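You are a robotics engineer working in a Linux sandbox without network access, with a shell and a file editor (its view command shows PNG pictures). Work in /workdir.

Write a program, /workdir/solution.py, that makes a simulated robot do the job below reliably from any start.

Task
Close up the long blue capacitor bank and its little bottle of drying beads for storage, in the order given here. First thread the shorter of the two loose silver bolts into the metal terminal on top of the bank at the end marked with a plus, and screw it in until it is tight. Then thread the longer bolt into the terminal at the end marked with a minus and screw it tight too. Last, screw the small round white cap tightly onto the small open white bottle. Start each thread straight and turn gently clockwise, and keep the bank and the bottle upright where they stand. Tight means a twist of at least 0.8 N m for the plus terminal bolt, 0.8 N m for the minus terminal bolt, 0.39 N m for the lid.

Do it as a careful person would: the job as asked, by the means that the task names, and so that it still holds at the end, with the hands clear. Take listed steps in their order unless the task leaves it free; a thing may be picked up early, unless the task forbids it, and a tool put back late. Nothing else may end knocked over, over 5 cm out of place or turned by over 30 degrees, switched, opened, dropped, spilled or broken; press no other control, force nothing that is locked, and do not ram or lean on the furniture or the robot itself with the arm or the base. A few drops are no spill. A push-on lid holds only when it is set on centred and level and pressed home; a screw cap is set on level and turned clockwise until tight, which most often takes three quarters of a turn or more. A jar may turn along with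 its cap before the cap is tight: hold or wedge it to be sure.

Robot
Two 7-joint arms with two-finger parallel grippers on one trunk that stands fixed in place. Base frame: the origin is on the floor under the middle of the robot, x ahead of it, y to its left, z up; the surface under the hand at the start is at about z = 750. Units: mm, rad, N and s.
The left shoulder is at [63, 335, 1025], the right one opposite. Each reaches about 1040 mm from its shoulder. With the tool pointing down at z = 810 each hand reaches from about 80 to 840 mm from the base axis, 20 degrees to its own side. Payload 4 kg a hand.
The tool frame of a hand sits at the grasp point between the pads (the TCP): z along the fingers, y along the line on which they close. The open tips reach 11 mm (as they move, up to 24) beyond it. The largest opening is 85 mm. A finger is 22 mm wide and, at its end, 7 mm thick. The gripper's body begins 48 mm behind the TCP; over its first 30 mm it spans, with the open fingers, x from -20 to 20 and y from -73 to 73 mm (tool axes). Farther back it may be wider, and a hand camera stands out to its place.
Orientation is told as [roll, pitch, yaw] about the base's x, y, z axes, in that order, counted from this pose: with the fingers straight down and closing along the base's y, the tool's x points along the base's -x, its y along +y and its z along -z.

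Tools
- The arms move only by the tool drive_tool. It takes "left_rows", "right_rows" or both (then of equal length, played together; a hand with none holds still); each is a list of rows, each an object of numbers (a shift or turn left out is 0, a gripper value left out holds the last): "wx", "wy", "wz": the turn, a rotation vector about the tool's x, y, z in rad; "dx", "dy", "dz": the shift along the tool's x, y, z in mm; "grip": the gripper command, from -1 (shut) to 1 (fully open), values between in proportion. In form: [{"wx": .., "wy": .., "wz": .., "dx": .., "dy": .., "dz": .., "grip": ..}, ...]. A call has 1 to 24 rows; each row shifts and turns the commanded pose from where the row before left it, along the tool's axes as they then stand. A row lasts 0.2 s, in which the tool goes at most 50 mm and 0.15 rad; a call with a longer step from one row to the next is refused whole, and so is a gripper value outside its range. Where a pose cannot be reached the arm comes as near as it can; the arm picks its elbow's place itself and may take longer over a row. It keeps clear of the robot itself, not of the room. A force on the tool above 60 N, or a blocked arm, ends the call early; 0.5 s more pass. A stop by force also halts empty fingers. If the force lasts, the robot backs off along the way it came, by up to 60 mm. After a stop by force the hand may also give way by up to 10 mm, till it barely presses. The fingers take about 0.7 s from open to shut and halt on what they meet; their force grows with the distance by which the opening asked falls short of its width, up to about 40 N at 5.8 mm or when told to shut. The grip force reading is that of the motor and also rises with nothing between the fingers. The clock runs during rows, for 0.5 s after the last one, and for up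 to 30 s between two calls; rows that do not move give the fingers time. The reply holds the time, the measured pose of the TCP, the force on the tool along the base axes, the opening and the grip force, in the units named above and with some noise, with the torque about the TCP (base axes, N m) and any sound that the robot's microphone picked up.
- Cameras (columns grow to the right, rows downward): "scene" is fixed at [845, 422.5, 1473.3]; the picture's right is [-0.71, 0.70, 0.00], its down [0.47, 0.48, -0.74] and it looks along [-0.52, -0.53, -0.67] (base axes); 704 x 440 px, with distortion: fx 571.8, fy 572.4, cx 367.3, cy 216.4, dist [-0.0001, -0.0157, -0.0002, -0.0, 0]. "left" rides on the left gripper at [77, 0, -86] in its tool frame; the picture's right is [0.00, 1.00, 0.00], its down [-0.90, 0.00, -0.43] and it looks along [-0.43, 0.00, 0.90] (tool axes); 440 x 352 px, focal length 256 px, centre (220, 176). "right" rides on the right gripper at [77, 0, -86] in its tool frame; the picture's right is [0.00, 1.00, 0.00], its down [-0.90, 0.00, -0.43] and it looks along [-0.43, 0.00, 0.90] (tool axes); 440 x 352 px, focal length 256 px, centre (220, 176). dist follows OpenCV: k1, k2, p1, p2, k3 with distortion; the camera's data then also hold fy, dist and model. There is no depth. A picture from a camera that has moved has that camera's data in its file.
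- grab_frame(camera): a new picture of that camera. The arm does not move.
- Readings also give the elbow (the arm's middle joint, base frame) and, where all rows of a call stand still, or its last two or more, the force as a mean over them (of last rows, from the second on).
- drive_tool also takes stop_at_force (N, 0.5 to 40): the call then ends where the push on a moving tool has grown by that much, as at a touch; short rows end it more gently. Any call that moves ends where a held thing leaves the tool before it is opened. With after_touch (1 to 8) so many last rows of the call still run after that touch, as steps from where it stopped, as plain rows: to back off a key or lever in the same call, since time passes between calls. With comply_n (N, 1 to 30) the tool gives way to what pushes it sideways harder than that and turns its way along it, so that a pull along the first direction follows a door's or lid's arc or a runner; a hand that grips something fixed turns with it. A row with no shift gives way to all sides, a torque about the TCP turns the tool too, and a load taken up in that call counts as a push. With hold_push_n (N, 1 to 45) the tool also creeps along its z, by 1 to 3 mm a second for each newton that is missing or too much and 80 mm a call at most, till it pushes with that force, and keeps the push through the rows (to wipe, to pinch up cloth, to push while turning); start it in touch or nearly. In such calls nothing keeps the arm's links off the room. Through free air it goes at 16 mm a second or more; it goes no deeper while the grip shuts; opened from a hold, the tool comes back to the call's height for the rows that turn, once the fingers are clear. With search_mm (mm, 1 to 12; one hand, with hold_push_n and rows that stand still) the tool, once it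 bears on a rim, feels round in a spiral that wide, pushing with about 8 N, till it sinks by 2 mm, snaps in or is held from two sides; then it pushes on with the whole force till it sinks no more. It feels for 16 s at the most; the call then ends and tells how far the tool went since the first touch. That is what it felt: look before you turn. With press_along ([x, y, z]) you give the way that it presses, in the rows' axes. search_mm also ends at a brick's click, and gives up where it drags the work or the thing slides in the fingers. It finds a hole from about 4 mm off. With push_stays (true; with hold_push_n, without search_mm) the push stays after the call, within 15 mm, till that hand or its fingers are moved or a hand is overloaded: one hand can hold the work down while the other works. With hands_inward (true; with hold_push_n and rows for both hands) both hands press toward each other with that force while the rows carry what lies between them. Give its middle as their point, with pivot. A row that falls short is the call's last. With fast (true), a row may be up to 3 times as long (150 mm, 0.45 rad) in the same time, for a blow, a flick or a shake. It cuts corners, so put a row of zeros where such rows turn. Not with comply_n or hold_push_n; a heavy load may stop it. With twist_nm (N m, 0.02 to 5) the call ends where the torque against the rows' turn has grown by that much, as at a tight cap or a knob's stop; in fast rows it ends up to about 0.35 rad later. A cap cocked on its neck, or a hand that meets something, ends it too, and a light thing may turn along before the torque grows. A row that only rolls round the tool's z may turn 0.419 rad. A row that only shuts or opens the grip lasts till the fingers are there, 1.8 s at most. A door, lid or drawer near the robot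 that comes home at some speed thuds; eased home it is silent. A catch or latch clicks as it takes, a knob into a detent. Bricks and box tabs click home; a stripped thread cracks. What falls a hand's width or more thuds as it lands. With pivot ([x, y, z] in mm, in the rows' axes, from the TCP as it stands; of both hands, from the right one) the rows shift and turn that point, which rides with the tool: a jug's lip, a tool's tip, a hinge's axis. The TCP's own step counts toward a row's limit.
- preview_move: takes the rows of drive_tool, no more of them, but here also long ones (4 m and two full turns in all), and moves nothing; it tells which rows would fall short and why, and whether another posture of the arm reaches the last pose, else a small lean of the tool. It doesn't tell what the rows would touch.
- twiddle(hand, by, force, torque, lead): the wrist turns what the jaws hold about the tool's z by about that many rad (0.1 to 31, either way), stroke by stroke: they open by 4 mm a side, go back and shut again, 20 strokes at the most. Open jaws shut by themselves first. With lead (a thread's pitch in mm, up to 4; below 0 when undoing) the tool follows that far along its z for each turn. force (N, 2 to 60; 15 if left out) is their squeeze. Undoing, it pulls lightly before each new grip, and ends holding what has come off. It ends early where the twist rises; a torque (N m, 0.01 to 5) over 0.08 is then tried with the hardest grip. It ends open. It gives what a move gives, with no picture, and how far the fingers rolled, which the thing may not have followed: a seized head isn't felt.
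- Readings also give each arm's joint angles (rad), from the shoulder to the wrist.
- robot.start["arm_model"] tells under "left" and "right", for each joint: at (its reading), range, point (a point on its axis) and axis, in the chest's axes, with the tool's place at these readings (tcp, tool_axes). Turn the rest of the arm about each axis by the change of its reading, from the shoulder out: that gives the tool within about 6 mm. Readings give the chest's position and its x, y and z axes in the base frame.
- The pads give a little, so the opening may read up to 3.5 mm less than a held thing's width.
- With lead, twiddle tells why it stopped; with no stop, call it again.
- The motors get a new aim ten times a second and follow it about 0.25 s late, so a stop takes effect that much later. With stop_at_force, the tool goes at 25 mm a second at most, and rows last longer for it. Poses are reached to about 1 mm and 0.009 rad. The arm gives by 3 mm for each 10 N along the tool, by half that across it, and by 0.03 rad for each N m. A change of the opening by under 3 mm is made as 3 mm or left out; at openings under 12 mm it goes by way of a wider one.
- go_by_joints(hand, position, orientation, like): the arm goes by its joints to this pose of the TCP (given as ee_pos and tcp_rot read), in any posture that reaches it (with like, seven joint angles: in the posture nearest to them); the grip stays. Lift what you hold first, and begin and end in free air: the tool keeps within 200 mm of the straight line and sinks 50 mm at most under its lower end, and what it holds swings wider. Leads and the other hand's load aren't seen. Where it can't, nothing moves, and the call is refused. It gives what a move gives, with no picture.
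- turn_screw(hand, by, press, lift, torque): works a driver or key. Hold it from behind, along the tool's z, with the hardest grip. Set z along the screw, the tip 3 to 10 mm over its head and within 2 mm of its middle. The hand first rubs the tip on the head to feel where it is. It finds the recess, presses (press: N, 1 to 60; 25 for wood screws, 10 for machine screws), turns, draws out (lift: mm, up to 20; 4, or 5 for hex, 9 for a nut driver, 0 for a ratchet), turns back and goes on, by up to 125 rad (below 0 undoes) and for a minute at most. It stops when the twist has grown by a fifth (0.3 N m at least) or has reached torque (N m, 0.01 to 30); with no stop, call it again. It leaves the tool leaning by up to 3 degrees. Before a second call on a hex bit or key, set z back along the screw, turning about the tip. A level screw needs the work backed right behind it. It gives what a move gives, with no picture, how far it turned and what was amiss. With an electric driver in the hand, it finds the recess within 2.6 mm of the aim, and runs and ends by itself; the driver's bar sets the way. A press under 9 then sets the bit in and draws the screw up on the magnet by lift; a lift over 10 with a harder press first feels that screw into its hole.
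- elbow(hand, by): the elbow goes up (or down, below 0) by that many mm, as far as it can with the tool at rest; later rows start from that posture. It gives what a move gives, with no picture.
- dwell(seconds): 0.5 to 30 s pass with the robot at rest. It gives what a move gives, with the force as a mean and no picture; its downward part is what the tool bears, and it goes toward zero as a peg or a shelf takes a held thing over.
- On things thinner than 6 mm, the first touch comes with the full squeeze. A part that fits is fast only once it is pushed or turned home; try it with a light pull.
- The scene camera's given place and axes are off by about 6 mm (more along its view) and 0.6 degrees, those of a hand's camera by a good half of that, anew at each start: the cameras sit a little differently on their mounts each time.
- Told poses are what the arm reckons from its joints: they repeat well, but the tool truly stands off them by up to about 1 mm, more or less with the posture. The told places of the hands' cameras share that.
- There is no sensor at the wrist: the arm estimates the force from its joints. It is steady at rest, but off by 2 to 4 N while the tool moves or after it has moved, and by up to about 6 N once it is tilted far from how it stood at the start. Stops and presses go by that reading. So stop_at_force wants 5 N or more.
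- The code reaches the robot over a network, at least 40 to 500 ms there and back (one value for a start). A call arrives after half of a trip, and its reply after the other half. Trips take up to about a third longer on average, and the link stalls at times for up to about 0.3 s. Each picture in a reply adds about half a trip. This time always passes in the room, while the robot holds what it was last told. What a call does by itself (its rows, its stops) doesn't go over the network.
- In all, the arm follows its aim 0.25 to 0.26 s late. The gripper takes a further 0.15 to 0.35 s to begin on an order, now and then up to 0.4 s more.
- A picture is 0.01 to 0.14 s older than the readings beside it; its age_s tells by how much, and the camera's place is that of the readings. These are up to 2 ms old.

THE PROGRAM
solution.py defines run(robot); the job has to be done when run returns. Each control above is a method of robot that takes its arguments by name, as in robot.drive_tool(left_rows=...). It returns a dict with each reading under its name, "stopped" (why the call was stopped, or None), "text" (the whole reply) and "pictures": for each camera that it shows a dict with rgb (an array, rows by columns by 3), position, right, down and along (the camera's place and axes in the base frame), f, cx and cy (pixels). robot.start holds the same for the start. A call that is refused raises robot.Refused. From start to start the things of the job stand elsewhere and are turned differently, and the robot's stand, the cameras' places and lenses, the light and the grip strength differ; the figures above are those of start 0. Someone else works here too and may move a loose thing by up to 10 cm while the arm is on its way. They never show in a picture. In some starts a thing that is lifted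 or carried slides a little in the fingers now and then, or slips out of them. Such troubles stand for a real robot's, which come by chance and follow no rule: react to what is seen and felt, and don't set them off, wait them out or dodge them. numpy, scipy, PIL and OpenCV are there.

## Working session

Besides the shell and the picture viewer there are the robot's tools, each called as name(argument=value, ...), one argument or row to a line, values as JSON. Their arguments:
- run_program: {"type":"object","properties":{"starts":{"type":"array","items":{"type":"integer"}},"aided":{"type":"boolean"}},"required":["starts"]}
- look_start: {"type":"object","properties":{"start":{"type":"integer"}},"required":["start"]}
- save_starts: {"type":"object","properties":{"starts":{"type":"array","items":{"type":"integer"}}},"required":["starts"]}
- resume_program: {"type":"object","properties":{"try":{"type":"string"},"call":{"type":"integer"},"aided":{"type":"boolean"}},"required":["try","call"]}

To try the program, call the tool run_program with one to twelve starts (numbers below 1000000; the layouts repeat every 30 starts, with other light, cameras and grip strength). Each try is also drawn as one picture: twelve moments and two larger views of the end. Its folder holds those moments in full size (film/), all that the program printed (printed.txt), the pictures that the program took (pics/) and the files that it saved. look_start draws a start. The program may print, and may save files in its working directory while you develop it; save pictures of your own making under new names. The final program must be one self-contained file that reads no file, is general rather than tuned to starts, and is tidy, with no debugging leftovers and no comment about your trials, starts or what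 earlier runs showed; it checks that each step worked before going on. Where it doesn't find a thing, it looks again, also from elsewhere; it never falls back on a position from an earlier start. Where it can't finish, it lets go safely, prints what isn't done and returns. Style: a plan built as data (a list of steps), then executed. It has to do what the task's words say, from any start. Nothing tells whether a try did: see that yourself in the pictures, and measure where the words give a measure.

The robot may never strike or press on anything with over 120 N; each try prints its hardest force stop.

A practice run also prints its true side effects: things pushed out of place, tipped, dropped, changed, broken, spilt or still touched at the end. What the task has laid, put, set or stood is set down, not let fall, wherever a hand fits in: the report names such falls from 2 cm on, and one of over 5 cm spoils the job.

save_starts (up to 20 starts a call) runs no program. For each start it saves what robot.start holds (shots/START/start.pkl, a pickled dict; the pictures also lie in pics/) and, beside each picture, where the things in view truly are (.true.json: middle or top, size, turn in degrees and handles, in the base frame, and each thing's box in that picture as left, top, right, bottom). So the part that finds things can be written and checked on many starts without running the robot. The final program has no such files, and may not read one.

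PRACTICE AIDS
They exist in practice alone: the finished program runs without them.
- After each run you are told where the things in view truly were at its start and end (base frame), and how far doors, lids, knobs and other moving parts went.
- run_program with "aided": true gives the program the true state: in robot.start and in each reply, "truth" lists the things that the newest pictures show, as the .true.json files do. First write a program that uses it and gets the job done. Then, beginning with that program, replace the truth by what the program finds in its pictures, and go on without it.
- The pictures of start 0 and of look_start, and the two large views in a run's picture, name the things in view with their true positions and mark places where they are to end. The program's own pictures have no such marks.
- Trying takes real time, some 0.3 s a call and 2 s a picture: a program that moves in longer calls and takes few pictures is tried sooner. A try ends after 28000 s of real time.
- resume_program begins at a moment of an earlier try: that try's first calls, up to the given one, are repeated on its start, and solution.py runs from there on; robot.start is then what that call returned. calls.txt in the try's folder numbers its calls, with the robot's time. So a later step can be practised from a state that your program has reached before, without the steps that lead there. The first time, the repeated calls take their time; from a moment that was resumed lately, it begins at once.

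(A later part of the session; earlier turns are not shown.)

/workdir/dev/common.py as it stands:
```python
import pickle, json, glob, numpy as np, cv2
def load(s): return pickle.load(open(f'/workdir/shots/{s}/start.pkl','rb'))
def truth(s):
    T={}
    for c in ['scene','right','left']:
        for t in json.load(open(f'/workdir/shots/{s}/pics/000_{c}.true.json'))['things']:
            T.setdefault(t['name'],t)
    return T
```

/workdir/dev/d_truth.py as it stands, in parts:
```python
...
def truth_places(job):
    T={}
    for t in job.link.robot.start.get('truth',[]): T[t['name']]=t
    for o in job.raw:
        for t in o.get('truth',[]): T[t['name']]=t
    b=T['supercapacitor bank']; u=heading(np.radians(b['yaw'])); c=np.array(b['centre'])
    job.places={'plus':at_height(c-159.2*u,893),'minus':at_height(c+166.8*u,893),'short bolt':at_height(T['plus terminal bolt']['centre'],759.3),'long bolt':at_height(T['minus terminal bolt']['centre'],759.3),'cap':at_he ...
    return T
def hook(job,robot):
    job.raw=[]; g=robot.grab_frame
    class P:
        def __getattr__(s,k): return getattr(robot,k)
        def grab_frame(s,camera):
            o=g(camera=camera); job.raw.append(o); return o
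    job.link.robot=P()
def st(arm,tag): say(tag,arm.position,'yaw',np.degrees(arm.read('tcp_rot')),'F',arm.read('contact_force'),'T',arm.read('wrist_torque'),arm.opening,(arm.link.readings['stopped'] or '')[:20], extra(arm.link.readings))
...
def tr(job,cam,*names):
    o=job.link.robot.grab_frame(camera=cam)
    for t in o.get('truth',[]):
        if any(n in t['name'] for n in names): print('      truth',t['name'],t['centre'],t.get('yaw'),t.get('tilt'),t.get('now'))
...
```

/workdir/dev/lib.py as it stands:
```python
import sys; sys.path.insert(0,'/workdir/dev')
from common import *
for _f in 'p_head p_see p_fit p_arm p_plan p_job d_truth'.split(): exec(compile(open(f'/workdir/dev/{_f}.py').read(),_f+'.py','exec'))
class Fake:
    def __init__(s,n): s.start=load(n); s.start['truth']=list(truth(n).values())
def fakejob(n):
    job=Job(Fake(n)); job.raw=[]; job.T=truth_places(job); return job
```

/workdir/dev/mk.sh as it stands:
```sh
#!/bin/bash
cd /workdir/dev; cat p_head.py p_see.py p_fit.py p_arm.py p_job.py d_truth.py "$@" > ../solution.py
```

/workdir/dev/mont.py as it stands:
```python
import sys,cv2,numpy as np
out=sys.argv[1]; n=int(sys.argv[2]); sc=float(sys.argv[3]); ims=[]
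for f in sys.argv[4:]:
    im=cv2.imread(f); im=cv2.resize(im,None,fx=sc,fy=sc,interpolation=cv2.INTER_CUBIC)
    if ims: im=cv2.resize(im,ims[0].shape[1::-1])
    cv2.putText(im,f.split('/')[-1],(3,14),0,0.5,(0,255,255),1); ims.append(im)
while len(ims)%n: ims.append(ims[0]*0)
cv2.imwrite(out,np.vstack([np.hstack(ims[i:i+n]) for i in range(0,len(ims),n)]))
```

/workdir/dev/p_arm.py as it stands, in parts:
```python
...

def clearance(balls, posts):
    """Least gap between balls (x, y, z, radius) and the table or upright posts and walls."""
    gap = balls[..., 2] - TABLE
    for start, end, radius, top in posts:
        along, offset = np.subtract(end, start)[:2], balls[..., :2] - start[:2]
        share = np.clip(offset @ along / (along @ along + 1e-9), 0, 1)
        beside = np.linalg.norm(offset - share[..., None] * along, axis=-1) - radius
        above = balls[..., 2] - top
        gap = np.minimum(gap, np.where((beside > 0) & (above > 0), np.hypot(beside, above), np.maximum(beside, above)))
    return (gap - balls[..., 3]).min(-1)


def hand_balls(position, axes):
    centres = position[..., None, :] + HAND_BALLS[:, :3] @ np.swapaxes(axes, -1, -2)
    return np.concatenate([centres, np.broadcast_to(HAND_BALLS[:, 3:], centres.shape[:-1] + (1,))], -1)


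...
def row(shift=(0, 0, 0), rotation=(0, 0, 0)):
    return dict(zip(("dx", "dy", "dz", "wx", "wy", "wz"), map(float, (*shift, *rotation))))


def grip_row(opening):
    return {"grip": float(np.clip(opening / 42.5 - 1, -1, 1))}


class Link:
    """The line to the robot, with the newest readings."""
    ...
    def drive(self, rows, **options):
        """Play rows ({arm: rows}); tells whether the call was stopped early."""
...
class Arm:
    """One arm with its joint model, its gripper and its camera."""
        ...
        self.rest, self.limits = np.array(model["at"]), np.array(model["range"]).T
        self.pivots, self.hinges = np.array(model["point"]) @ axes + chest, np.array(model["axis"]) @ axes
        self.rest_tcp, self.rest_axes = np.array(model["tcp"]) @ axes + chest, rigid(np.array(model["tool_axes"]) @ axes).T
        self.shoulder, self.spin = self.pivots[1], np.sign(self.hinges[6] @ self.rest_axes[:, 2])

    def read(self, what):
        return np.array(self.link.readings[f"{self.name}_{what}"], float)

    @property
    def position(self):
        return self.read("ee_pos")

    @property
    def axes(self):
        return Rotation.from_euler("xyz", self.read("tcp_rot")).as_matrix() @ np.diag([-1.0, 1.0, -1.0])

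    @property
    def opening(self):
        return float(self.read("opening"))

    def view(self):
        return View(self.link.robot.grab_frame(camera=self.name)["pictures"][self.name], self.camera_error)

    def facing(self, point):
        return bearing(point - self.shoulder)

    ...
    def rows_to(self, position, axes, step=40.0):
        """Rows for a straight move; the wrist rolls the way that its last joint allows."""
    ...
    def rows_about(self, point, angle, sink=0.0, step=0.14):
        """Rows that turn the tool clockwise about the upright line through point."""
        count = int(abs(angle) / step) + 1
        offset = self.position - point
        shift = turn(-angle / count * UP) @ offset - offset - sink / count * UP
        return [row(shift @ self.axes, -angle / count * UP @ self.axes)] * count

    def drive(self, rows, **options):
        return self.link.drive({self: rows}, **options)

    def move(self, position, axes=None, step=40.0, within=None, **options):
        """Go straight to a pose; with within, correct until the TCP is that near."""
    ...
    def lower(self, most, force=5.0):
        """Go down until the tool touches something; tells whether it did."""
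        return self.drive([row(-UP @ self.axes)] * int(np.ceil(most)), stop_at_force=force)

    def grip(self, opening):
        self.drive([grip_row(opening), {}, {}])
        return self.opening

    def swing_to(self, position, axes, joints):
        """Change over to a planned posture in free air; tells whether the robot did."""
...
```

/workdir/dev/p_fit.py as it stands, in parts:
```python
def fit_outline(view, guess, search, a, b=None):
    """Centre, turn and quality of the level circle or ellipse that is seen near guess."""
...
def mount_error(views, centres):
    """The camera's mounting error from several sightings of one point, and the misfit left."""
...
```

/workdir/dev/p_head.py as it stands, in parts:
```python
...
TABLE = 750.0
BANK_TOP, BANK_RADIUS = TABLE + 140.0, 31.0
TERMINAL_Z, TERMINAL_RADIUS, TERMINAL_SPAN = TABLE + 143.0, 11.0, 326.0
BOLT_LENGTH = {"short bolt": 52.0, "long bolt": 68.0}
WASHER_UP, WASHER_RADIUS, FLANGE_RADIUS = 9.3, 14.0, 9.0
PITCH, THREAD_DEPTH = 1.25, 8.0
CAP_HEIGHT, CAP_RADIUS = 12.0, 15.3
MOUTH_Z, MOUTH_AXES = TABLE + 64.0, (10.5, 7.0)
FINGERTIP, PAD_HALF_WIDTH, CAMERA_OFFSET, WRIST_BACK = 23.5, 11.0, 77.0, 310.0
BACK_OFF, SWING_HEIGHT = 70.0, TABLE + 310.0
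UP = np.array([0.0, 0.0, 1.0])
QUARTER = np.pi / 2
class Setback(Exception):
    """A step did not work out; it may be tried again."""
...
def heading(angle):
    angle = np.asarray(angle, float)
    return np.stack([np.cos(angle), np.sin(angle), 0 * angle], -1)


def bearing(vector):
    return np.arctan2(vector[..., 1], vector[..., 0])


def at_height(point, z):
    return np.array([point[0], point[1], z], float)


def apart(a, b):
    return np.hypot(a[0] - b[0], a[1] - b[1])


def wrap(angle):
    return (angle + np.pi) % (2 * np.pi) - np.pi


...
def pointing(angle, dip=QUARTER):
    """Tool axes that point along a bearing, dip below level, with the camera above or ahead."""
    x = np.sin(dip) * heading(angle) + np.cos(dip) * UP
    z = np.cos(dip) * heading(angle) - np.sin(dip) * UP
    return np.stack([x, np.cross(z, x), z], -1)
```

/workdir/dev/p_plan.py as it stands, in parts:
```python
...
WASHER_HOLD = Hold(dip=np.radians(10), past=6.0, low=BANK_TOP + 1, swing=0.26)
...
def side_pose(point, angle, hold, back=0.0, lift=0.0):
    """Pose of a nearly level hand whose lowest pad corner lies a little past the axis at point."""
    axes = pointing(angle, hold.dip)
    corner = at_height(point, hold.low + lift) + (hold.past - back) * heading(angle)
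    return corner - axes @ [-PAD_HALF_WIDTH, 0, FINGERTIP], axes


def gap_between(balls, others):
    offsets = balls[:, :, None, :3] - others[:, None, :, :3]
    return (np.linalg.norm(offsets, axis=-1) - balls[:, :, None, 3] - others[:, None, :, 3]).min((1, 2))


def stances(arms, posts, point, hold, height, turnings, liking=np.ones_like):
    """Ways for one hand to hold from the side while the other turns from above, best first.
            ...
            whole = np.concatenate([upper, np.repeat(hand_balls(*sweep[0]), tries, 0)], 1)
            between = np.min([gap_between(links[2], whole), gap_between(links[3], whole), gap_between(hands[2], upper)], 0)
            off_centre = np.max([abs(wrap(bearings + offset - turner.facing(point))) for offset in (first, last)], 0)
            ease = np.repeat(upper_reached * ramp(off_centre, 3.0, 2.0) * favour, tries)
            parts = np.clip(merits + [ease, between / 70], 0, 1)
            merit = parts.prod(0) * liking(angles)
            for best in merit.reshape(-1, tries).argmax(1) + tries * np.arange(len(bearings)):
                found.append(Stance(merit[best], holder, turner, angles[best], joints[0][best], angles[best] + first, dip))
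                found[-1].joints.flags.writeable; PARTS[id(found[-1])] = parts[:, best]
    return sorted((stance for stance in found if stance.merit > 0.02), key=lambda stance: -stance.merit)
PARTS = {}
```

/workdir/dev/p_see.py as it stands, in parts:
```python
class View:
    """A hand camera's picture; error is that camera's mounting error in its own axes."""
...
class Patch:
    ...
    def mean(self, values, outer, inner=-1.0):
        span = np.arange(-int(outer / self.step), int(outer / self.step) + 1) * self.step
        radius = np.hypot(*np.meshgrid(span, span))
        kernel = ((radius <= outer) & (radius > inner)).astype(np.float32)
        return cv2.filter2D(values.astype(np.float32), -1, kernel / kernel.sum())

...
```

```bash
cd /workdir/dev && python - <<'EOF'
s=open('p_plan.py').read()
s=s.replace("""                found[-1].joints.flags.writeable; PARTS[id(found[-1])] = parts[:, best]
""","").replace("PARTS = {}\n","")
s=s.replace('''def gap_between''','''def tips_at(point, angle, dip=QUARTER):
    """Pose of a hand from above whose shut fingertips are at point."""
    axes = pointing(angle, dip)
    return point - FINGERTIP * axes[..., 2], axes


def gap_between''')
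open('p_plan.py','w').write(s)
s=open('p_head.py').read()
s=s.replace("BACK_OFF, SWING_HEIGHT = 70.0, TABLE + 310.0\n","""BACK_OFF, SWING_HEIGHT, LONGEST_STRETCH = 70.0, TABLE + 310.0, 724.0
BOLT_TWIST, CAP_TWIST = 0.8, 0.39
TRUNK = [(np.array([x, y, 0.0]),) * 2 + (50.0, top) for x, y, top in [(20, 0, 2000), (60, 330, 1025), (60, -330, 1025)]]
""")
open('p_head.py','w').write(s)
s=open('p_arm.py').read()
s=s.replace('''    def facing(self, point):''','''    @property
    def angle(self):
        """The bearing of the camera's side of the hand."""
        return bearing(np.cross(self.axes[:, 1], -UP))

    def twist(self, point):
        """The clockwise torque that the hand puts on what it holds, about the upright line through point."""
        return self.read("wrist_torque")[2] + np.cross(self.position - point, self.read("contact_force"))[2] / 1000

    def facing(self, point):''')
open('p_arm.py','w').write(s)
EOF
cat > p_job.py <<'EOF'

def say(*a):
    print(*[np.round(x, 2).tolist() if isinstance(x, np.ndarray) else round(float(x), 2) if isinstance(x, float) else x for x in a])


class Job:
    def __init__(self, robot):
        self.link = Link(robot)
        self.left, self.right = self.arms = Arm(self.link, "left"), Arm(self.link, "right")
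        self.places, self.mounted, self.bottle_turn = {}, {}, 0.0

    # Getting about

    def posts(self, without=()):
        """What stands on the table, as upright posts and walls: start, end, radius, top."""
        sizes = {name: (WASHER_RADIUS, TABLE + length) for name, length in BOLT_LENGTH.items()}
        sizes.update(cap=(CAP_RADIUS, TABLE + CAP_HEIGHT), bottle=(21.0, MOUTH_Z))
        posts = [(self.places["plus"], self.places["minus"], BANK_RADIUS, TERMINAL_Z)]
        for name, (radius, top) in sizes.items():
            if name in self.mounted and name not in without:
                posts.append((self.places[self.mounted[name]],) * 2 + (radius, top + TERMINAL_Z - TABLE))
            elif name in self.places and name not in without:
                posts.append((self.places[name],) * 2 + (radius, top))
        return posts

    def floor(self, start, end, hanging=0.0):
        """The lowest TCP height at which an upright hand passes from start to end."""
        path = np.c_[np.linspace(start[:2], end[:2], 20), np.full(20, TABLE + 1000), np.zeros(20)]
        tops = [top for a, b, radius, top in self.posts() if clearance(path, [(a, b, radius, -np.inf)], np.inf) < 110]
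        return max(tops + [TABLE + 70]) + FINGERTIP + hanging + 12

    def travel(self, arm, position, axes, hanging=0.0, **options):
        """Up, across and down."""
        height = self.floor(arm.position, position, hanging)
        if arm.position[2] < height - 3:
            arm.move(at_height(arm.position, height))
        if position[2] < height - 3:
            arm.move(at_height(position, height), axes)
        arm.move(position, axes, **options)

    def park(self, arm, hanging=0.0):
        place = np.array([320.0, 1.55 * arm.shoulder[1], 1100.0])
        if apart(arm.position, place) > 20:
            self.travel(arm, place, pointing(arm.facing(place)), hanging)

    def other(self, arm):
        return self.right if arm is self.left else self.left

    def survey(self):
        self.views = [View(self.link.robot.start["pictures"][arm.name]) for arm in self.arms]
        for places in [((330, 300), (330, -40)), ((330, 100), (330, -290)), ((500, 260), (500, -160))]:
            self.link.drive({arm: arm.rows_to(at_height(place, 1100), pointing(np.pi)) + [{}] * 2
                             for arm, place in zip(self.arms, places)})
            self.views += [arm.view() for arm in self.arms]

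    def calibrate(self, name):
        arm = getattr(self, name)
        self.park(self.other(arm))
        cap, views, centres = self.places["cap"], [], []
        for side, back, aside, rise in [(1, 60, 0, 130), (1, 10, -60, 0), (1, 10, 60, 0), (-1, 10, -60, 0), (-1, 10, 60, 0), (-1, 60, 0, 130)]:
            axes = pointing(arm.facing(cap) + side * QUARTER)
            place = cap - axes @ [back, aside, 0]
            self.travel(arm, at_height(place, TABLE + 185 + rise), axes)
            views.append(arm.view())
            centre, _, quality = fit_outline(views[-1], cap, 25, CAP_RADIUS)
            if quality < 0.4:
                raise Setback("the cap is not where it was")
            centres.append(centre)
        error, cap, misfit = mount_error(views, centres)
        say("CAL", name, error * [1, 1, 1, 1000, 1000, 1000], cap, misfit)
        if misfit > 1.0:
            raise Setback("the sightings of the cap disagree")
        arm.camera_error, self.places["cap"] = error, cap

    def sight(self, view, what, guess, search, *half_axes):
        centre, angle, quality = fit_outline(view, guess, search, *half_axes)
        say("  sight", what, centre, np.degrees(angle), quality)
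        if quality < 0.3:
            raise Setback(f"the {what} is not where it was")
        return centre, angle

    # Picking up

    def pick(self, arm, name, radius, tips_z, dip, width):
        """Take a thing from above; gives its seen centre in the tool's axes."""
        place = self.places[name]
        angles = arm.facing(place) + np.radians(np.arange(-120, 121, 10))
        poses = tips_at(at_height(place, tips_z), angles, dip)
        room = clearance(hand_balls(*poses), self.posts([name]), np.inf)
        angle = angles[np.argmax(np.minimum(room, 25) - 3 * abs(angles - arm.facing(place)))]
        self.park(self.other(arm))
        arm.grip(width + 17)
        self.travel(arm, *tips_at(at_height(place, tips_z + 45), angle, dip), within=1.5)
        place, _ = self.sight(arm.view(), name, place, 14, radius)
        arm.move(*tips_at(at_height(place, tips_z + 18), angle, dip), within=0.5)
        self.places[name] = place = self.sight(arm.view(), name, place, 4, radius)[0]
        arm.move(*tips_at(at_height(place, tips_z), angle, dip), step=5, within=0.5, stop_at_force=10)
        opening = arm.grip(0)
        st(arm, "  gripped")
        held = (place - arm.position) @ arm.axes
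        if abs(opening - width) > 2.5:
            raise Setback(f"the fingers missed the {name}")
        arm.move(arm.position + 25 * UP, step=10)
        if abs(arm.opening - width) > 2.5:
            raise Setback(f"the {name} slipped from the fingers")
        del self.places[name]
        return held

    # Bolts

    def threading_hand(self, bolt, terminal):
        """The arm, its dip and half its stroke with which a bolt is best carried and turned."""
        head = self.places[bolt] + (BOLT_LENGTH[bolt] - WASHER_UP) * UP
        over = self.places[terminal] + (BOLT_LENGTH[bolt] + 10) * UP
        for dip, half in [(QUARTER, QUARTER), (QUARTER - 0.15, np.pi / 3), (QUARTER - 0.3, np.pi / 3)]:
            stretch = {arm: max(arm.stretch(*tips_at(over, arm.facing(over) + half, dip)),
                                arm.stretch(*tips_at(head, arm.facing(head) + np.pi / 3, dip))) for arm in self.arms}
            arm = min(stretch, key=stretch.get)
            if stretch[arm] < LONGEST_STRETCH:
                return arm, dip, half
        raise Setback(f"the {terminal} terminal is out of reach")

    def thread(self, bolt, terminal):
        arm, dip, half = self.threading_hand(bolt, terminal)
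        grip_up = BOLT_LENGTH[bolt] - 4.2 + 5 * np.cos(dip)
        washer = self.pick(arm, bolt, WASHER_RADIUS, TABLE + grip_up, dip, 13.5)
        down, hole, seen = -UP @ arm.axes, self.places[terminal], []
        for side in (-1, 1):
            position, axes = tips_at(hole + (grip_up + 14) * UP, arm.facing(hole) + side * half, dip)
            self.travel(arm, position - 45 * heading(arm.facing(hole) + side * half), axes, hanging=grip_up, within=1.5)
            view = arm.view()
            in_hand, _ = self.sight(view, bolt, arm.position + arm.axes @ washer, 6, WASHER_RADIUS)
            seen.append([(in_hand - arm.position) @ arm.axes, self.sight(view, "terminal", hole, 14, TERMINAL_RADIUS)[0]])
        washer, hole = np.mean(seen, 0)
        say("  washer", washer, "hole", hole)
        self.places[terminal] = hole
        self.start_thread(arm, hole, washer + WASHER_UP * down, dip, half)
        self.mounted[bolt] = terminal
        self.run_down(arm, hole, arm.position[2] + FINGERTIP * arm.axes[2, 2], dip, half)

    def start_thread(self, arm, hole, tip, dip, half):
        """Set the bolt on its hole and turn it under a light push until it withstands a pull."""
        axes = pointing(arm.facing(hole) + half, dip)
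        down = -UP @ axes
        for offset in [0 * UP, 0 * UP, *1.8 * heading(np.arange(6) * np.pi / 3)]:
            arm.move(hole + offset + 5 * UP - axes @ tip, axes, step=15, within=0.5)
            if not arm.lower(12):
                raise Setback("the bolt did not meet the terminal")
            st(arm, "  touch")
            arm.drive(arm.rows_about(hole + offset, 2 * half), hold_push_n=6, press_along=down.tolist())
            height = arm.position[2]
            st(arm, "  turned")
            arm.drive([row(-down)] * 9 + [{}])
            st(arm, "  pulled")
            if arm.position[2] < height + 2.5:
                arm.drive([row(5 * down), {}])
                return
        raise Setback("the thread did not catch")

    def run_down(self, arm, hole, tips_z, dip, half):
        """Turn a started bolt stroke by stroke until it is seated."""
        turned, stalls = 2 * half, 0
        for _ in range(int(1.6 * THREAD_DEPTH / PITCH * np.pi / half)):
            arm.grip(26)
            arm.move(*tips_at(at_height(hole, tips_z), arm.facing(hole) + half, dip), within=0.7)
            if not 11.5 < arm.grip(0) < 16.5:
                raise Setback("the fingers missed the bolt's head")
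            before = arm.angle
            stopped = arm.drive(arm.rows_about(hole, 2 * half, PITCH * half / np.pi), twist_nm=0.22)
            gone = wrap(before - arm.angle - half) + half
            stalls = stalls + 1 if stopped and (gone < 1.0 or not stalls) else int(stopped)
            st(arm, f"  stroke {gone:.2f} total {(turned + gone) / 2 / np.pi:.2f}")
            turned, tips_z = turned + gone, tips_z - PITCH * gone / (2 * np.pi)
            if stalls == 2:
                break
        arm.grip(30)
        arm.move(arm.position + 14 * UP)

    # Two hands at one thing

    def take_stance(self, options, point, hold, width):
        """Swing a hand into the first of the stances that the robot accepts, a little short of point."""
        for stance in options[:6]:
            holder = stance.holder
            self.park(stance.turner)
            self.park(holder)
            holder.grip(width)
            holder.home = holder.position, holder.axes, holder.read("joint angles")
            say("  stance", stance.merit, holder.name, np.degrees(stance.angle), np.degrees(stance.turner_angle), np.degrees(stance.turner_dip), stance.joints)
            if holder.swing_to(*side_pose(point, stance.angle, hold, BACK_OFF, SWING_HEIGHT - hold.low), stance.joints):
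                holder.move(*side_pose(point, stance.angle, hold, BACK_OFF, 12), within=1.5)
                say("   joints", holder.read("joint angles"), holder.read("elbow"))
                return stance
        raise Setback("the arms find no way to work there together")

    def gateway(self, stance, point, height):
        """Where the upper hand passes, beside the holding one, on its way in and out."""
        across = heading(stance.angle + QUARTER)
        return at_height(point + 130 * across * np.sign(across @ (stance.turner.shoulder - point)), height)

    def leave_stance(self, stance, point, hold, height):
        holder, turner = stance.holder, stance.turner
        turner.move(at_height(turner.position, height))
        turner.move(self.gateway(stance, point, height))
        self.park(turner)
        holder.move(holder.position - BACK_OFF * heading(holder.angle) + 12 * UP)
        holder.move(at_height(holder.position, SWING_HEIGHT))
        if not holder.swing_to(*holder.home):
            self.park(holder)

    def tighten(self, bolt, terminal):
        hold, top = WASHER_HOLD, TERMINAL_Z + BOLT_LENGTH[bolt] - THREAD_DEPTH
        washer = at_height(self.places[terminal], TERMINAL_Z + WASHER_UP - THREAD_DEPTH)
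        turnings = [(side, side - hold.swing, dip, favour) for side in (QUARTER, -QUARTER)
                    for dip, favour in [(QUARTER, 1.0), (QUARTER - 0.1, 0.5)]]
        options = stances(self.arms, self.posts([bolt]) + TRUNK, washer, hold, TABLE + 190, turnings)
        stance = self.take_stance(options, washer, hold, 42)
        holder, turner = stance.holder, stance.turner
        holder.move(*side_pose(washer, stance.angle, hold, 30, 12), within=1.0)
        centre, _ = self.sight(holder.view(), "washer", washer, 5, WASHER_RADIUS)
        holder.move(*side_pose(centre, stance.angle, hold, 0, 5), step=12, within=0.6, stop_at_force=10)
        touched = holder.lower(12)
        st(holder, f"  side touch {touched}")
        holder.drive([row(UP @ holder.axes), {}])
        holder.grip(0)
        st(holder, "  side grip")
        turner.grip(38)
        axes = pointing(stance.turner_angle, stance.turner_dip)
        self.travel(turner, self.gateway(stance, washer, TABLE + 200), axes)
        turner.move(*tips_at(at_height(washer, BANK_TOP + 36), stance.turner_angle, stance.turner_dip), within=0.5, stop_at_force=10)
        touched = turner.lower(48)
        st(turner, f"  top touch {touched}")
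        turner.drive([row(UP @ turner.axes), {}])
        turner.grip(0)
        st(turner, "  top grip"); st(holder, "  side"); tr(self, turner.name, "terminal bolt", "bank")
        zero = {arm: arm.twist(washer) for arm in self.arms}
        for _ in range(12):
            self.link.drive({arm: arm.rows_about(point, 0.04, step=0.021) + [{}] * 3 for arm, point in [(holder, centre), (turner, washer)]})
            say("   T", holder.twist(centre), turner.twist(washer), holder.opening, turner.opening, holder.read("contact_force"), turner.read("contact_force"), np.degrees(turner.angle))
            tr(self, turner.name, "terminal bolt")
        self.link.drive({arm: [grip_row(40), {}, {}] for arm in self.arms})
        tr(self, turner.name, "terminal bolt", "bank")
        self.leave_stance(stance, washer, hold, TABLE + 200)
EOF
python - <<'EOF'
s=open('p_arm.py').read()
s=s.replace('''def clearance(balls, posts):
    """Least gap between balls (x, y, z, radius) and the table or upright posts and walls."""
    gap = balls[..., 2] - TABLE
''','''def clearance(balls, posts, table=True):
    """Least gap between balls (x, y, z, radius) and upright posts and walls or the table."""
    gap = balls[..., 2] - (TABLE if table else -np.inf)
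''')
open('p_arm.py','w').write(s)
s=open('p_job.py').read()
s=s.replace("clearance(path, [(a, b, radius, -np.inf)], np.inf) < 110","clearance(path, [(a, b, radius, np.inf)], table=False) < 110")
s=s.replace("self.posts([name]), np.inf)","self.posts([name]), table=False)")
open('p_job.py','w').write(s)
EOF
cat > e23.py <<'EOF'
def run(robot):
    job=Job(robot); hook(job,robot); job.survey(); T=truth_places(job)
    job.calibrate('left'); job.calibrate('right')
    job.thread('short bolt','plus'); tr(job,'right','terminal bolt','bank')
    job.tighten('short bolt','plus')
EOF
sed -i 's/p_arm.py p_job.py/p_arm.py p_plan.py p_job.py/' mk.sh; ./mk.sh e23.py; python -c "
from lib import *
j=fakejob(6); print(j.threading_hand('short bolt','plus')[0].name, j.left.angle, j.right.angle, pointing(0.5,0.2)[:,1], bearing(np.cross(pointing(0.5,0.2)[:,1],-UP)), bearing(np.cross(pointing(0.5)[:,1],-UP)))
for n in range(30):
    try: j=fakejob(n)
    except KeyError: continue
    print(n,[(a.name,round(np.degrees(d))) for a,d,h in (j.threading_hand('short bolt','plus'),j.threading_hand('long bolt','minus'))],end='; ')
"
```

```text
left 3.141592653589793 -3.14059665359246 [ 0.47942554 -0.87758256  0.        ] 0.5 0.5
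0 [('right', 90), ('left', 90)]; 1 [('right', 90), ('left', 90)]; 2 [('left', 90), ('right', 90)]; 3 [('right', 90), ('left', 81)]; 4 [('left', 90), ('right', 90)]; 5 [('left', 90), ('right', 90)]; 6 [('left', 90), ('right', 90)]; 7 [('right', 90), ('right', 90)]; 8 [('left', 90), ('right', 90)]; 9 [('right', 90), ('left', 90)]; 10 [('right', 90), ('right', 90)]; 11 [('right', 90), ('right', 90)]; 12 [('right', 90), ('left', 90)]; 13 [('right', 90), ('right', 90)]; 14 [('right', 90), ('right', 90)]; 15 [('left', 90), ('right', 90)]; 17 [('right', 90), ('right', 90)]; 18 [('left', 90), ('right', 90)]; 20 [('left', 90), ('right', 90)]; 21 [('right', 90), ('left', 90)]; 22 [('right', 90), ('right', 90)]; 23 [('right', 90), ('left', 90)]; 24 [('right', 90), ('right', 81)]; 25 [('left', 90), ('right', 90)]; 26 [('right', 90), ('left', 90)]; 28 [('right', 90), ('left', 90)]; 29 [('right', 90), ('right', 90)]; 
```

run_program(
  starts=[6],
  aided=true,
)

```text
start 6: the program crashed; ended at 83 s after 50 calls; force stops 0; side effects: none; picture: runs/022_start6/film.png
truly, at the start (base frame, mm): supercapacitor bank middle [590.0, -131.0, 821.0], turned -111.0 degrees; silica gel bottle middle [373.0, 249.0, 782.0], turned 65.0 degrees; plus terminal bolt middle [380.0, -180.0, 776.0], turned 90.0 degrees; lid middle [370.0, 120.0, 756.0], turned 90.0 degrees; steel parts dish middle [650.0, 345.0, 771.0], turned 90.0 degrees; insulating tape middle [620.0, 150.0, 759.0], turned 90.0 degrees; plus terminal nut middle [380.0, -180.0, 765.0], turned to 90.0 degrees (shut 0.0, open 7862.0); plus terminal washer middle [380.0, -180.0, 758.0], slid to -0.2 (shut 0.0, open 27.0); minus terminal bolt middle [380.0, -20.0, 784.0], turned 90.0 degrees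; round battery middle [715.0, 241.0, 757.0], turned 78.0 degrees; nine-volt battery middle [718.0, 165.0, 774.0], turned 75.0 degrees; minus terminal nut middle [380.0, -20.0, 765.0], turned to 90.0 degrees (shut 0.0, open 12470.0); minus terminal washer middle [380.0, -20.0, 758.0], slid to -0.2 (shut 0.0, open 43.0); round battery middle [750.0, 241.0, 757.0], turned 98.0 degrees; pen pot middle [595.0, 570.0, 799.0], turned 90.0 degrees; nine-volt battery middle [730.0, 115.0, 774.0], turned 100.0 degrees
truly, at the end (base frame, mm): supercapacitor bank middle [590.0, -131.0, 821.0], turned -111.0 degrees; silica gel bottle middle [373.0, 249.0, 782.0], turned 65.0 degrees; plus terminal bolt middle [380.0, -179.0, 776.0], turned 93.0 degrees; plus terminal nut middle [380.0, -179.0, 765.0], turned to 90.0 degrees (shut 0.0, open 7862.0); plus spring washer middle [380.0, -179.0, 761.0], slid to 0.3 (shut 0.0, open 28.0); plus terminal washer middle [380.0, -179.0, 759.0], slid to -0.2 (shut 0.0, open 27.0); minus terminal bolt middle [380.0, -20.0, 784.0], turned 90.0 degrees; minus terminal nut middle [380.0, -20.0, 765.0], turned to 90.0 degrees (shut 0.0, open 12470.0); minus terminal washer middle [380.0, -20.0, 758.0], slid to -0.2 (shut 0.0, open 43.0); lid middle [370.0, 120.0, 756.0], turned 90.0 degrees; insulating tape middle [620.0, 150.0, 759.0], turned 90.0 degrees
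truly, parts that move: plus terminal nut turns from 0 (shut) to 7862 (open) degrees: 90 at the start, 90 to 90 on the way, 90 at the end; plus terminal washer slides from 0 (shut) to 27 (open) mm: -0.2 at the start, -0.2 to -0.2 on the way, -0.2 at the end; minus terminal nut turns from 0 (shut) to 12470 (open) degrees: 90 at the start, 90 to 90 on the way, 90 at the end; minus terminal washer slides from 0 (shut) to 43 (open) mm: -0.2 at the start, -0.2 to -0.2 on the way, -0.2 at the end; multimeter range dial turns from 0 (shut) to 180 (open) degrees: 54 at the start, 54 to 54 on the way, 54 at the end; minus spring washer slides from 0 (shut) to 44 (open) mm: 0.3 at the start, 0.3 to 0.3 on the way, 0.3 at the end; plus spring washer slides from 0 (shut) to 28 (open) mm: 0.3 at the start, 0.3 to 0.3 on the way, 0.3 at the end
CAL left [1.79, -1.37, 3.11, 1.44, 3.34, -1.33] [370.28, 120.09, 762.0] 0.15
CAL right [-1.72, 0.42, -6.96, 5.22, -2.47, 1.28] [369.15, 119.65, 762.0] 0.39
  sight short bolt [380.31, -179.56, 759.3] 0.0 0.55
  sight short bolt [380.18, -179.57, 759.3] 0.0 0.65
  gripped [380.4, -178.7, 820.7] yaw [-0.29, 0.17, 122.21] F [-0.3, -1.1, 0.7] T [0.28, -0.02, 0.0] 14.8  []
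Traceback (most recent call last):
  File "solution.py", line 770, in run
    job.thread('short bolt','plus'); tr(job,'right','terminal bolt','bank')
    ~~~~~~~~~~^^^^^^^^^^^^^^^^^^^^^
  File "solution.py", line 620, in thread
    washer = self.pick(arm, bolt, WASHER_RADIUS, TABLE + grip_up, dip, 13.5)
  File "solution.py", line 597, in pick
    arm.move(arm.position + 25 * UP, step=10)
    ~~~~~~~~^^^^^^^^^^^^^^^^^^^^^^^^^^^^^^^^^
  File "solution.py", line 414, in move
    raise Setback(f"the {self.name} hand met something on its way")
<run_path>.Setback: the left hand met something on its way
```

```bash
cd /workdir/dev && tail -14 ../runs/022_start6/calls.txt && cat > e24.py <<'EOF'
def run(robot):
    job=Job(robot); arm=job.left; st(arm,'s'); print(arm.read('joint angles'))
    for i in range(3):
        r=arm.rows_to(arm.position+25*UP,arm.axes,10); print(r)
        arm.drive(r+[{}]); print(job.link.readings['text'])
        break
EOF
./mk.sh e24.py
```

```text
37 62.0 s grab_frame
38 66.3 s drive_tool
39 68.5 s drive_tool
40 73.1 s drive_tool
41 74.1 s drive_tool
42 74.2 s grab_frame
43 75.2 s drive_tool
44 75.3 s grab_frame
45 76.9 s drive_tool
46 77.9 s drive_tool
47 78.9 s drive_tool
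48 79.9 s drive_tool
49 81.5 s drive_tool
50 82.8 s drive_tool
```

resume_program(
  try="runs/022_start6",
  call=49,
  aided=true,
)

```text
start 6: the program ran to its end; ended at 83 s after 1 calls; force stops 0; side effects: none; picture: runs/023_start6/film.png
truly, at the start (base frame, mm): supercapacitor bank middle [590.0, -131.0, 821.0], turned -111.0 degrees; silica gel bottle middle [373.0, 249.0, 782.0], turned 65.0 degrees; plus terminal bolt middle [380.0, -180.0, 776.0], turned 90.0 degrees; lid middle [370.0, 120.0, 756.0], turned 90.0 degrees; steel parts dish middle [650.0, 345.0, 771.0], turned 90.0 degrees; insulating tape middle [620.0, 150.0, 759.0], turned 90.0 degrees; plus terminal nut middle [380.0, -180.0, 765.0], turned to 90.0 degrees (shut 0.0, open 7862.0); plus terminal washer middle [380.0, -180.0, 758.0], slid to -0.2 (shut 0.0, open 27.0); minus terminal bolt middle [380.0, -20.0, 784.0], turned 90.0 degrees; round battery middle [715.0, 241.0, 757.0], turned 78.0 degrees; nine-volt battery middle [718.0, 165.0, 774.0], turned 75.0 degrees; minus terminal nut middle [380.0, -20.0, 765.0], turned to 90.0 degrees (shut 0.0, open 12470.0); minus terminal washer middle [380.0, -20.0, 758.0], slid to -0.2 (shut 0.0, open 43.0); round battery middle [750.0, 241.0, 757.0], turned 98.0 degrees; pen pot middle [595.0, 570.0, 799.0], turned 90.0 degrees; nine-volt battery middle [730.0, 115.0, 774.0], turned 100.0 degrees
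truly, at the end (base frame, mm): supercapacitor bank middle [590.0, -131.0, 821.0], turned -111.0 degrees; silica gel bottle middle [373.0, 249.0, 782.0], turned 65.0 degrees; plus terminal bolt middle [382.0, -179.0, 776.0], turned 95.0 degrees; plus terminal nut middle [382.0, -179.0, 765.0], turned to 90.0 degrees (shut 0.0, open 7862.0); plus terminal washer middle [382.0, -179.0, 758.0], slid to -0.2 (shut 0.0, open 27.0); minus terminal bolt middle [380.0, -20.0, 784.0], turned 90.0 degrees; minus terminal nut middle [380.0, -20.0, 765.0], turned to 90.0 degrees (shut 0.0, open 12470.0); minus terminal washer middle [380.0, -20.0, 758.0], slid to -0.2 (shut 0.0, open 43.0); lid middle [370.0, 120.0, 756.0], turned 90.0 degrees; insulating tape middle [620.0, 150.0, 759.0], turned 90.0 degrees; multimeter middle [790.0, -235.0, 766.0], turned 83.0 degrees
truly, parts that move: plus terminal nut turns from 0 (shut) to 7862 (open) degrees: 90 at the start, 90 to 90 on the way, 90 at the end; plus terminal washer slides from 0 (shut) to 27 (open) mm: -0.2 at the start, -0.2 to -0.2 on the way, -0.2 at the end; minus terminal nut turns from 0 (shut) to 12470 (open) degrees: 90 at the start, 90 to 90 on the way, 90 at the end; minus terminal washer slides from 0 (shut) to 43 (open) mm: -0.2 at the start, -0.2 to -0.2 on the way, -0.2 at the end; multimeter range dial turns from 0 (shut) to 180 (open) degrees: 54 at the start, 54 to 54 on the way, 54 at the end; black probe-end clip lever turns from 0 (shut) to 38 (open) degrees: 3.1 at the start, 3.1 to 3.1 on the way, 3.1 at the end; red probe-end clip lever turns from 0 (shut) to 38 (open) degrees: 3.4 at the start, 3.4 to 3.4 on the way, 3.4 at the end
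s [380.1, -178.8, 820.8] yaw [-0.29, 0.23, 122.21] F [-0.3, -1.1, 0.7] T [0.28, -0.02, 0.0] 14.8  []
[-1.923 -0.944 -2.618  1.192 -0.463  1.117  0.332]
[{'dx': 0.033333244444515554, 'dy': -0.041666159724272546, 'dz': -8.333162501139231, 'wx': 0.0, 'wy': 0.0, 'wz': 0.0}, {'dx': 0.033333244444515554, 'dy': -0.041666159724272546, 'dz': -8.333162501139231, 'wx': 8.890398526833456e-24, 'wy': 4.336719785956751e-19, 'wz': -1.5982885584833235e-16}, {'dx': 0.033333244444515554, 'dy': -0.041666159724272546, 'dz': -8.333162501139231, 'wx': 0.0, 'wy': 0.0, 'wz': 0.0}]
t: 82.8
left_ee_pos: [379.7, -179.2, 846.0]
left_tcp_rot: [-0.004, 0.005, 2.133]
left_contact_force: [-1.7, -1.2, 0.1]
left_wrist_torque: [0.18, -0.41, -0.13]
left_opening: 0.0
left_grasp_force: 25.0
left_joint angles: [-1.93, -0.909, -2.627, 1.168, -0.433, 1.164, 0.309]
left_elbow: [160.9, 11.0, 1281.0]
right_ee_pos: [320.7, -520.0, 1100.1]
right_tcp_rot: [-0.005, 0.005, 2.531]
right_contact_force: [1.2, -0.3, 0.5]
right_wrist_torque: [0.14, -0.02, -0.09]
right_opening: 85.2
right_grasp_force: 0.1
right_joint angles: [0.367, -0.005, 1.018, 1.688, -0.002, 1.45, 0.04]
right_elbow: [66.0, -337.1, 1445.9]
left joints allow a turn about the tool's z of: [2.967, -3.665]
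chest position: [-0.1, -0.1, 1024.8]
chest axes: [[1.0, 0.0, 0.0], [0.0, 1.0, 0.0], [0.0, 0.0, 1.0]]
stopped in row 4 (left hand): the held thing left the tool; the commanded pose is now the measured one
```

```bash
cd /workdir/dev && cat > e24.py <<'EOF'
def run(robot):
    job=Job(robot); arm=job.left; st(arm,'s'); p0=arm.position; ax=arm.axes
    for k in range(3):
        for i in range(8):
            s=arm.drive([row((0,0,-2)),{}]); st(arm,'up'); tr(job,'left','plus terminal bolt')
            if s: break
        if not s: break
        arm.grip(30); c,_,q=fit_outline(arm.view(),at_height(p0,759.3),8,14); arm.move(at_height(c,821),ax,within=.5); arm.grip(0); st(arm,'regrip')
EOF
./mk.sh e24.py
```

```text
(no output)
```

resume_program(
  try="runs/022_start6",
  call=49,
  aided=true,
)

```text
start 6: the program ran to its end; ended at 106 s after 37 calls; force stops 0; side effects: plus bolt is still touched; picture: runs/024_start6/film.png
truly, at the start (base frame, mm): supercapacitor bank middle [590.0, -131.0, 821.0], turned -111.0 degrees; silica gel bottle middle [373.0, 249.0, 782.0], turned 65.0 degrees; plus terminal bolt middle [380.0, -180.0, 776.0], turned 90.0 degrees; lid middle [370.0, 120.0, 756.0], turned 90.0 degrees; steel parts dish middle [650.0, 345.0, 771.0], turned 90.0 degrees; insulating tape middle [620.0, 150.0, 759.0], turned 90.0 degrees; plus terminal nut middle [380.0, -180.0, 765.0], turned to 90.0 degrees (shut 0.0, open 7862.0); plus terminal washer middle [380.0, -180.0, 758.0], slid to -0.2 (shut 0.0, open 27.0); minus terminal bolt middle [380.0, -20.0, 784.0], turned 90.0 degrees; round battery middle [715.0, 241.0, 757.0], turned 78.0 degrees; nine-volt battery middle [718.0, 165.0, 774.0], turned 75.0 degrees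; minus terminal nut middle [380.0, -20.0, 765.0], turned to 90.0 degrees (shut 0.0, open 12470.0); minus terminal washer middle [380.0, -20.0, 758.0], slid to -0.2 (shut 0.0, open 43.0); round battery middle [750.0, 241.0, 757.0], turned 98.0 degrees; pen pot middle [595.0, 570.0, 799.0], turned 90.0 degrees; nine-volt battery middle [730.0, 115.0, 774.0], turned 100.0 degrees
truly, at the end (base frame, mm): supercapacitor bank middle [590.0, -131.0, 821.0], turned -111.0 degrees; silica gel bottle middle [373.0, 249.0, 782.0], turned 65.0 degrees; plus terminal bolt middle [382.0, -179.0, 792.0], turned 94.0 degrees; plus terminal nut middle [382.0, -179.0, 781.0], turned to 90.0 degrees (shut 0.0, open 7862.0); plus spring washer middle [381.0, -179.0, 776.0], slid to 0.3 (shut 0.0, open 28.0); plus terminal washer middle [381.0, -179.0, 774.0], slid to -0.2 (shut 0.0, open 27.0); minus terminal bolt middle [380.0, -20.0, 784.0], turned 90.0 degrees; minus terminal nut middle [380.0, -20.0, 765.0], turned to 90.0 degrees (shut 0.0, open 12470.0); minus terminal washer middle [380.0, -20.0, 758.0], slid to -0.2 (shut 0.0, open 43.0); lid middle [370.0, 120.0, 756.0], turned 90.0 degrees; insulating tape middle [620.0, 150.0, 759.0], turned 90.0 degrees
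truly, parts that move: plus terminal nut turns from 0 (shut) to 7862 (open) degrees: 90 at the start, 90 to 90 on the way, 90 at the end; plus terminal washer slides from 0 (shut) to 27 (open) mm: -0.2 at the start, -0.2 to -0.2 on the way, -0.2 at the end; minus terminal nut turns from 0 (shut) to 12470 (open) degrees: 90 at the start, 90 to 90 on the way, 90 at the end; minus terminal washer slides from 0 (shut) to 43 (open) mm: -0.2 at the start, -0.2 to -0.2 on the way, -0.2 at the end; plus spring washer slides from 0 (shut) to 28 (open) mm: 0.3 at the start, 0.3 to 0.3 on the way, 0.3 at the end
-178.8, 824.7] yaw [-0.23, 0.23, 122.21] F [-1.0, -1.6, -0.5] T [0.19, -0.24, -0.03] 14.8  []
      truth plus terminal bolt [380.0, -180.0, 780.0] 90.0 1 None
up [380.4, -178.9, 826.5] yaw [-0.23, 0.23, 122.21] F [-0.4, -1.6, -0.7] T [0.17, -0.14, -0.13] 14.8  []
      truth plus terminal bolt [380.0, -180.0, 782.0] 90.0 1 None
up [380.2, -178.8, 828.2] yaw [-0.23, 0.23, 122.21] F [-0.9, -1.3, -0.1] T [0.18, -0.25, -0.23] 14.8  []
      truth plus terminal bolt [380.0, -180.0, 783.0] 90.0 1 None
up [380.5, -178.8, 831.2] yaw [-0.23, 0.23, 122.21] F [-0.3, -1.5, -0.3] T [0.23, -0.07, -0.38] 14.8  []
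      truth plus terminal bolt [380.0, -180.0, 786.0] 90.0 1 None
up [380.3, -178.6, 832.8] yaw [-0.23, 0.23, 122.21] F [-0.5, -1.1, -0.5] T [0.21, -0.11, -0.38] 14.8  []
      truth plus terminal bolt [380.0, -180.0, 788.0] 90.0 1 None
up [380.1, -178.8, 834.9] yaw [-0.23, 0.23, 122.21] F [-0.3, -0.1, -0.5] T [0.07, -0.2, -0.2] 0.0 stopped in row 2 (le []
      truth plus terminal bolt [380.0, -180.0, 776.0] 93.0 2 None
regrip [381.4, -178.0, 820.7] yaw [-0.23, 0.23, 122.21] F [-1.0, 0.5, 0.8] T [-0.09, -0.3, 0.0] 14.5  []
up [381.4, -178.0, 822.7] yaw [-0.23, 0.23, 122.21] F [-1.0, 0.2, -0.4] T [0.03, -0.32, -0.23] 14.5  []
      truth plus terminal bolt [382.0, -179.0, 778.0] 93.0 1 None
up [381.6, -178.1, 824.6] yaw [-0.23, 0.23, 122.21] F [-1.0, -0.6, 0.0] T [0.08, -0.35, -0.13] 14.5  []
      truth plus terminal bolt [382.0, -179.0, 780.0] 93.0 1 None
up [381.4, -178.2, 826.6] yaw [-0.23, 0.23, 122.21] F [-0.8, -0.9, -0.3] T [0.24, -0.12, -0.3] 14.5  []
      truth plus terminal bolt [382.0, -179.0, 782.0] 93.0 1 None
up [381.3, -178.2, 828.2] yaw [-0.23, 0.23, 122.21] F [-1.0, -1.4, -0.4] T [0.35, -0.12, -0.1] 14.5  []
      truth plus terminal bolt [382.0, -179.0, 783.0] 93.0 1 None
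up [381.3, -178.2, 830.3] yaw [-0.23, 0.23, 122.21] F [-0.8, -0.7, -1.1] T [0.01, -0.14, -0.1] 14.5  []
      truth plus terminal bolt [382.0, -179.0, 785.0] 93.0 1 None
up [381.4, -177.8, 832.7] yaw [-0.23, 0.23, 122.21] F [-0.5, -1.0, -0.9] T [0.13, -0.19, -0.14] 14.5  []
      truth plus terminal bolt [382.0, -179.0, 788.0] 94.0 1 None
up [381.3, -178.0, 834.6] yaw [-0.23, 0.23, 122.21] F [-0.8, -0.9, -0.6] T [-0.06, -0.04, -0.15] 14.5  []
      truth plus terminal bolt [382.0, -179.0, 790.0] 94.0 1 None
up [381.4, -177.9, 836.5] yaw [-0.23, 0.23, 122.21] F [-0.4, -1.0, -0.4] T [0.17, -0.1, -0.08] 14.5  []
      truth plus terminal bolt [382.0, -179.0, 792.0] 94.0 1 None
```

```bash
cd /workdir/dev && python - <<'EOF'
from common import *
import collections
D=collections.defaultdict(list)
for n in range(30):
    for k,t in truth(n).items():
        if 'foot_top_z' in t: D[k].append((t['foot_top_z'][1],*t['centre'][:2]))
for k,v in D.items():
    v=np.array(v); print(k,len(v),'top',v[:,0].max(),'x',v[:,1].min(),v[:,1].max(),'y',v[:,2].min(),v[:,2].max())
EOF
python mont.py /tmp/m.png 4 0.55 $(for n in 1 3 7 11 13 16 19 22 25 27 28 29; do echo ../shots/$n/pics/000_scene.png; done)
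```

```text
supercapacitor bank 30 top 893.0 x 402.0 840.0 y -206.0 129.0
silica gel bottle 30 top 814.0 x 259.0 660.0 y 13.0 497.0
plus terminal bolt 27 top 802.0 x 330.0 430.0 y -280.0 -130.0
minus terminal bolt 28 top 818.0 x 330.0 430.0 y -120.0 30.0
lid 29 top 762.0 x 320.0 420.0 y 20.0 170.0
steel parts dish 14 top 792.0 x 600.0 700.0 y 245.0 395.0
insulating tape 19 top 769.0 x 570.0 670.0 y 50.0 200.0
nine-volt battery 9 top 798.0 x 668.0 768.0 y 65.0 215.0
round battery 8 top 764.0 x 665.0 765.0 y 140.0 290.0
pen pot 5 top 848.0 x 545.0 595.0 y 520.0 620.0
multimeter 1 top 782.0 x 740.0 740.0 y -235.0 -235.0
test lamp 1 top 793.0 x 850.0 850.0 y 50.0 50.0
black box lid 2 top 820.0 x 626.0 676.0 y -534.0 -534.0
black storage box 2 top 818.0 x 626.0 676.0 y -534.0 -534.0
clear disc case 2 top 759.0 x 628.0 678.0 y -540.0 -540.0
blank disc 2 top 811.0 x 713.0 763.0 y -671.0 -671.0
shrink-wrapped pack of blank discs 2 top 806.0 x 714.0 764.0 y -671.0 -671.0
disc spindle 1 top 859.0 x 714.0 714.0 y -671.0 -671.0
red test probe 1 top 766.0 x 772.0 772.0 y -403.0 -403.0
```

View /tmp/m.png

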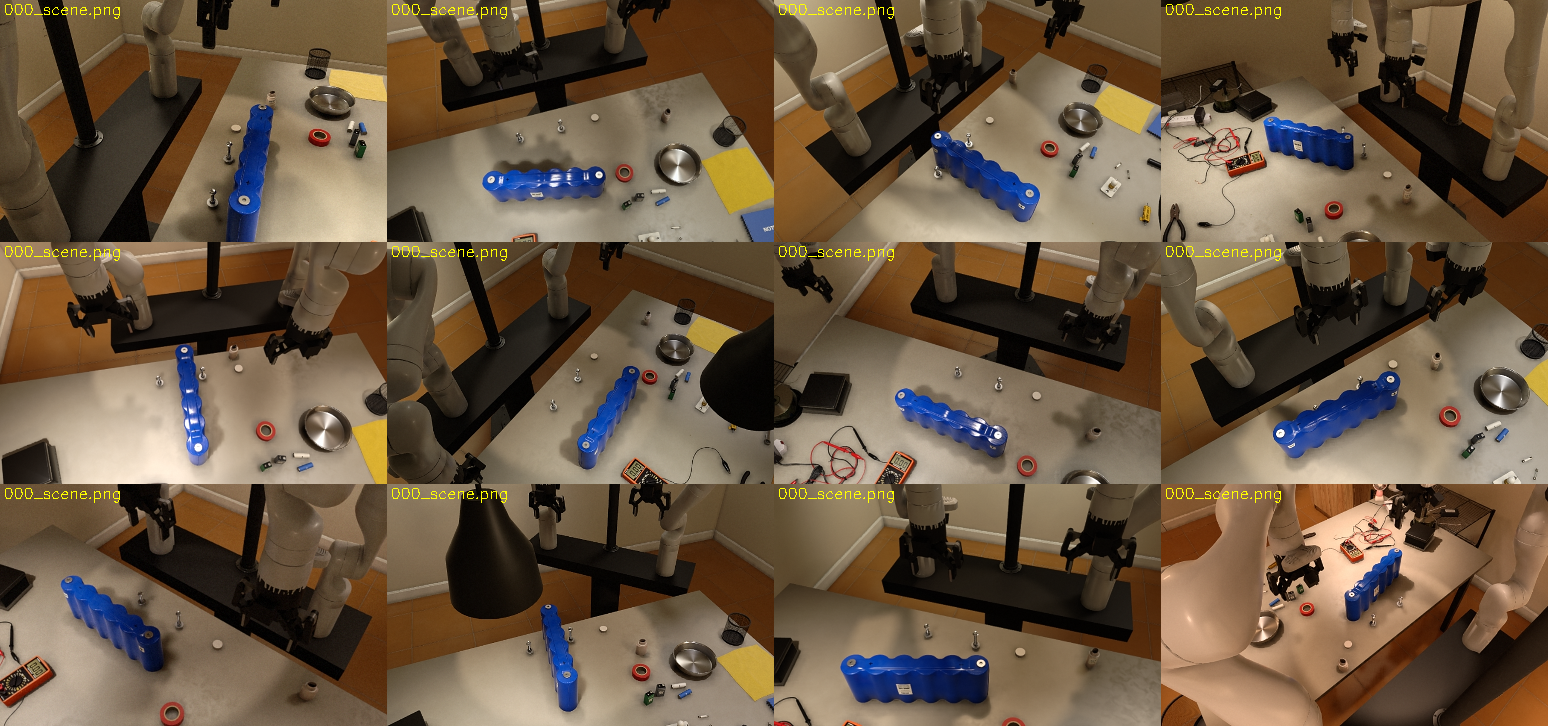

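```bash
cd /workdir/dev && python - <<'EOF'
s=open('p_job.py').read()
s=s.replace("place = np.array([320.0, 1.55 * arm.shoulder[1], 1100.0])","place = np.array([370.0, 1.9 * arm.shoulder[1], 1080.0])")
open('p_job.py','w').write(s)
s=open('p_arm.py').read()
s=s.replace('''raise Setback(f"the {self.name} hand met something on its way")''','''raise Setback(f"the {self.name} hand was {self.link.readings['stopped']}")''')
open('p_arm.py','w').write(s)
EOF
cat > e23.py <<'EOF'
def retry(f,*a):
    for i in range(3):
        try: return f(*a)
        except Setback as e: print('SETBACK',e)
    raise SystemExit
def run(robot):
    job=Job(robot); hook(job,robot); job.survey(); T=truth_places(job)
    job.calibrate('left'); job.calibrate('right')
    retry(job.thread,'short bolt','plus'); tr(job,'left','terminal bolt','bank')
    job.tighten('short bolt','plus')
EOF
./mk.sh e23.py
```

```text
(no output)
```

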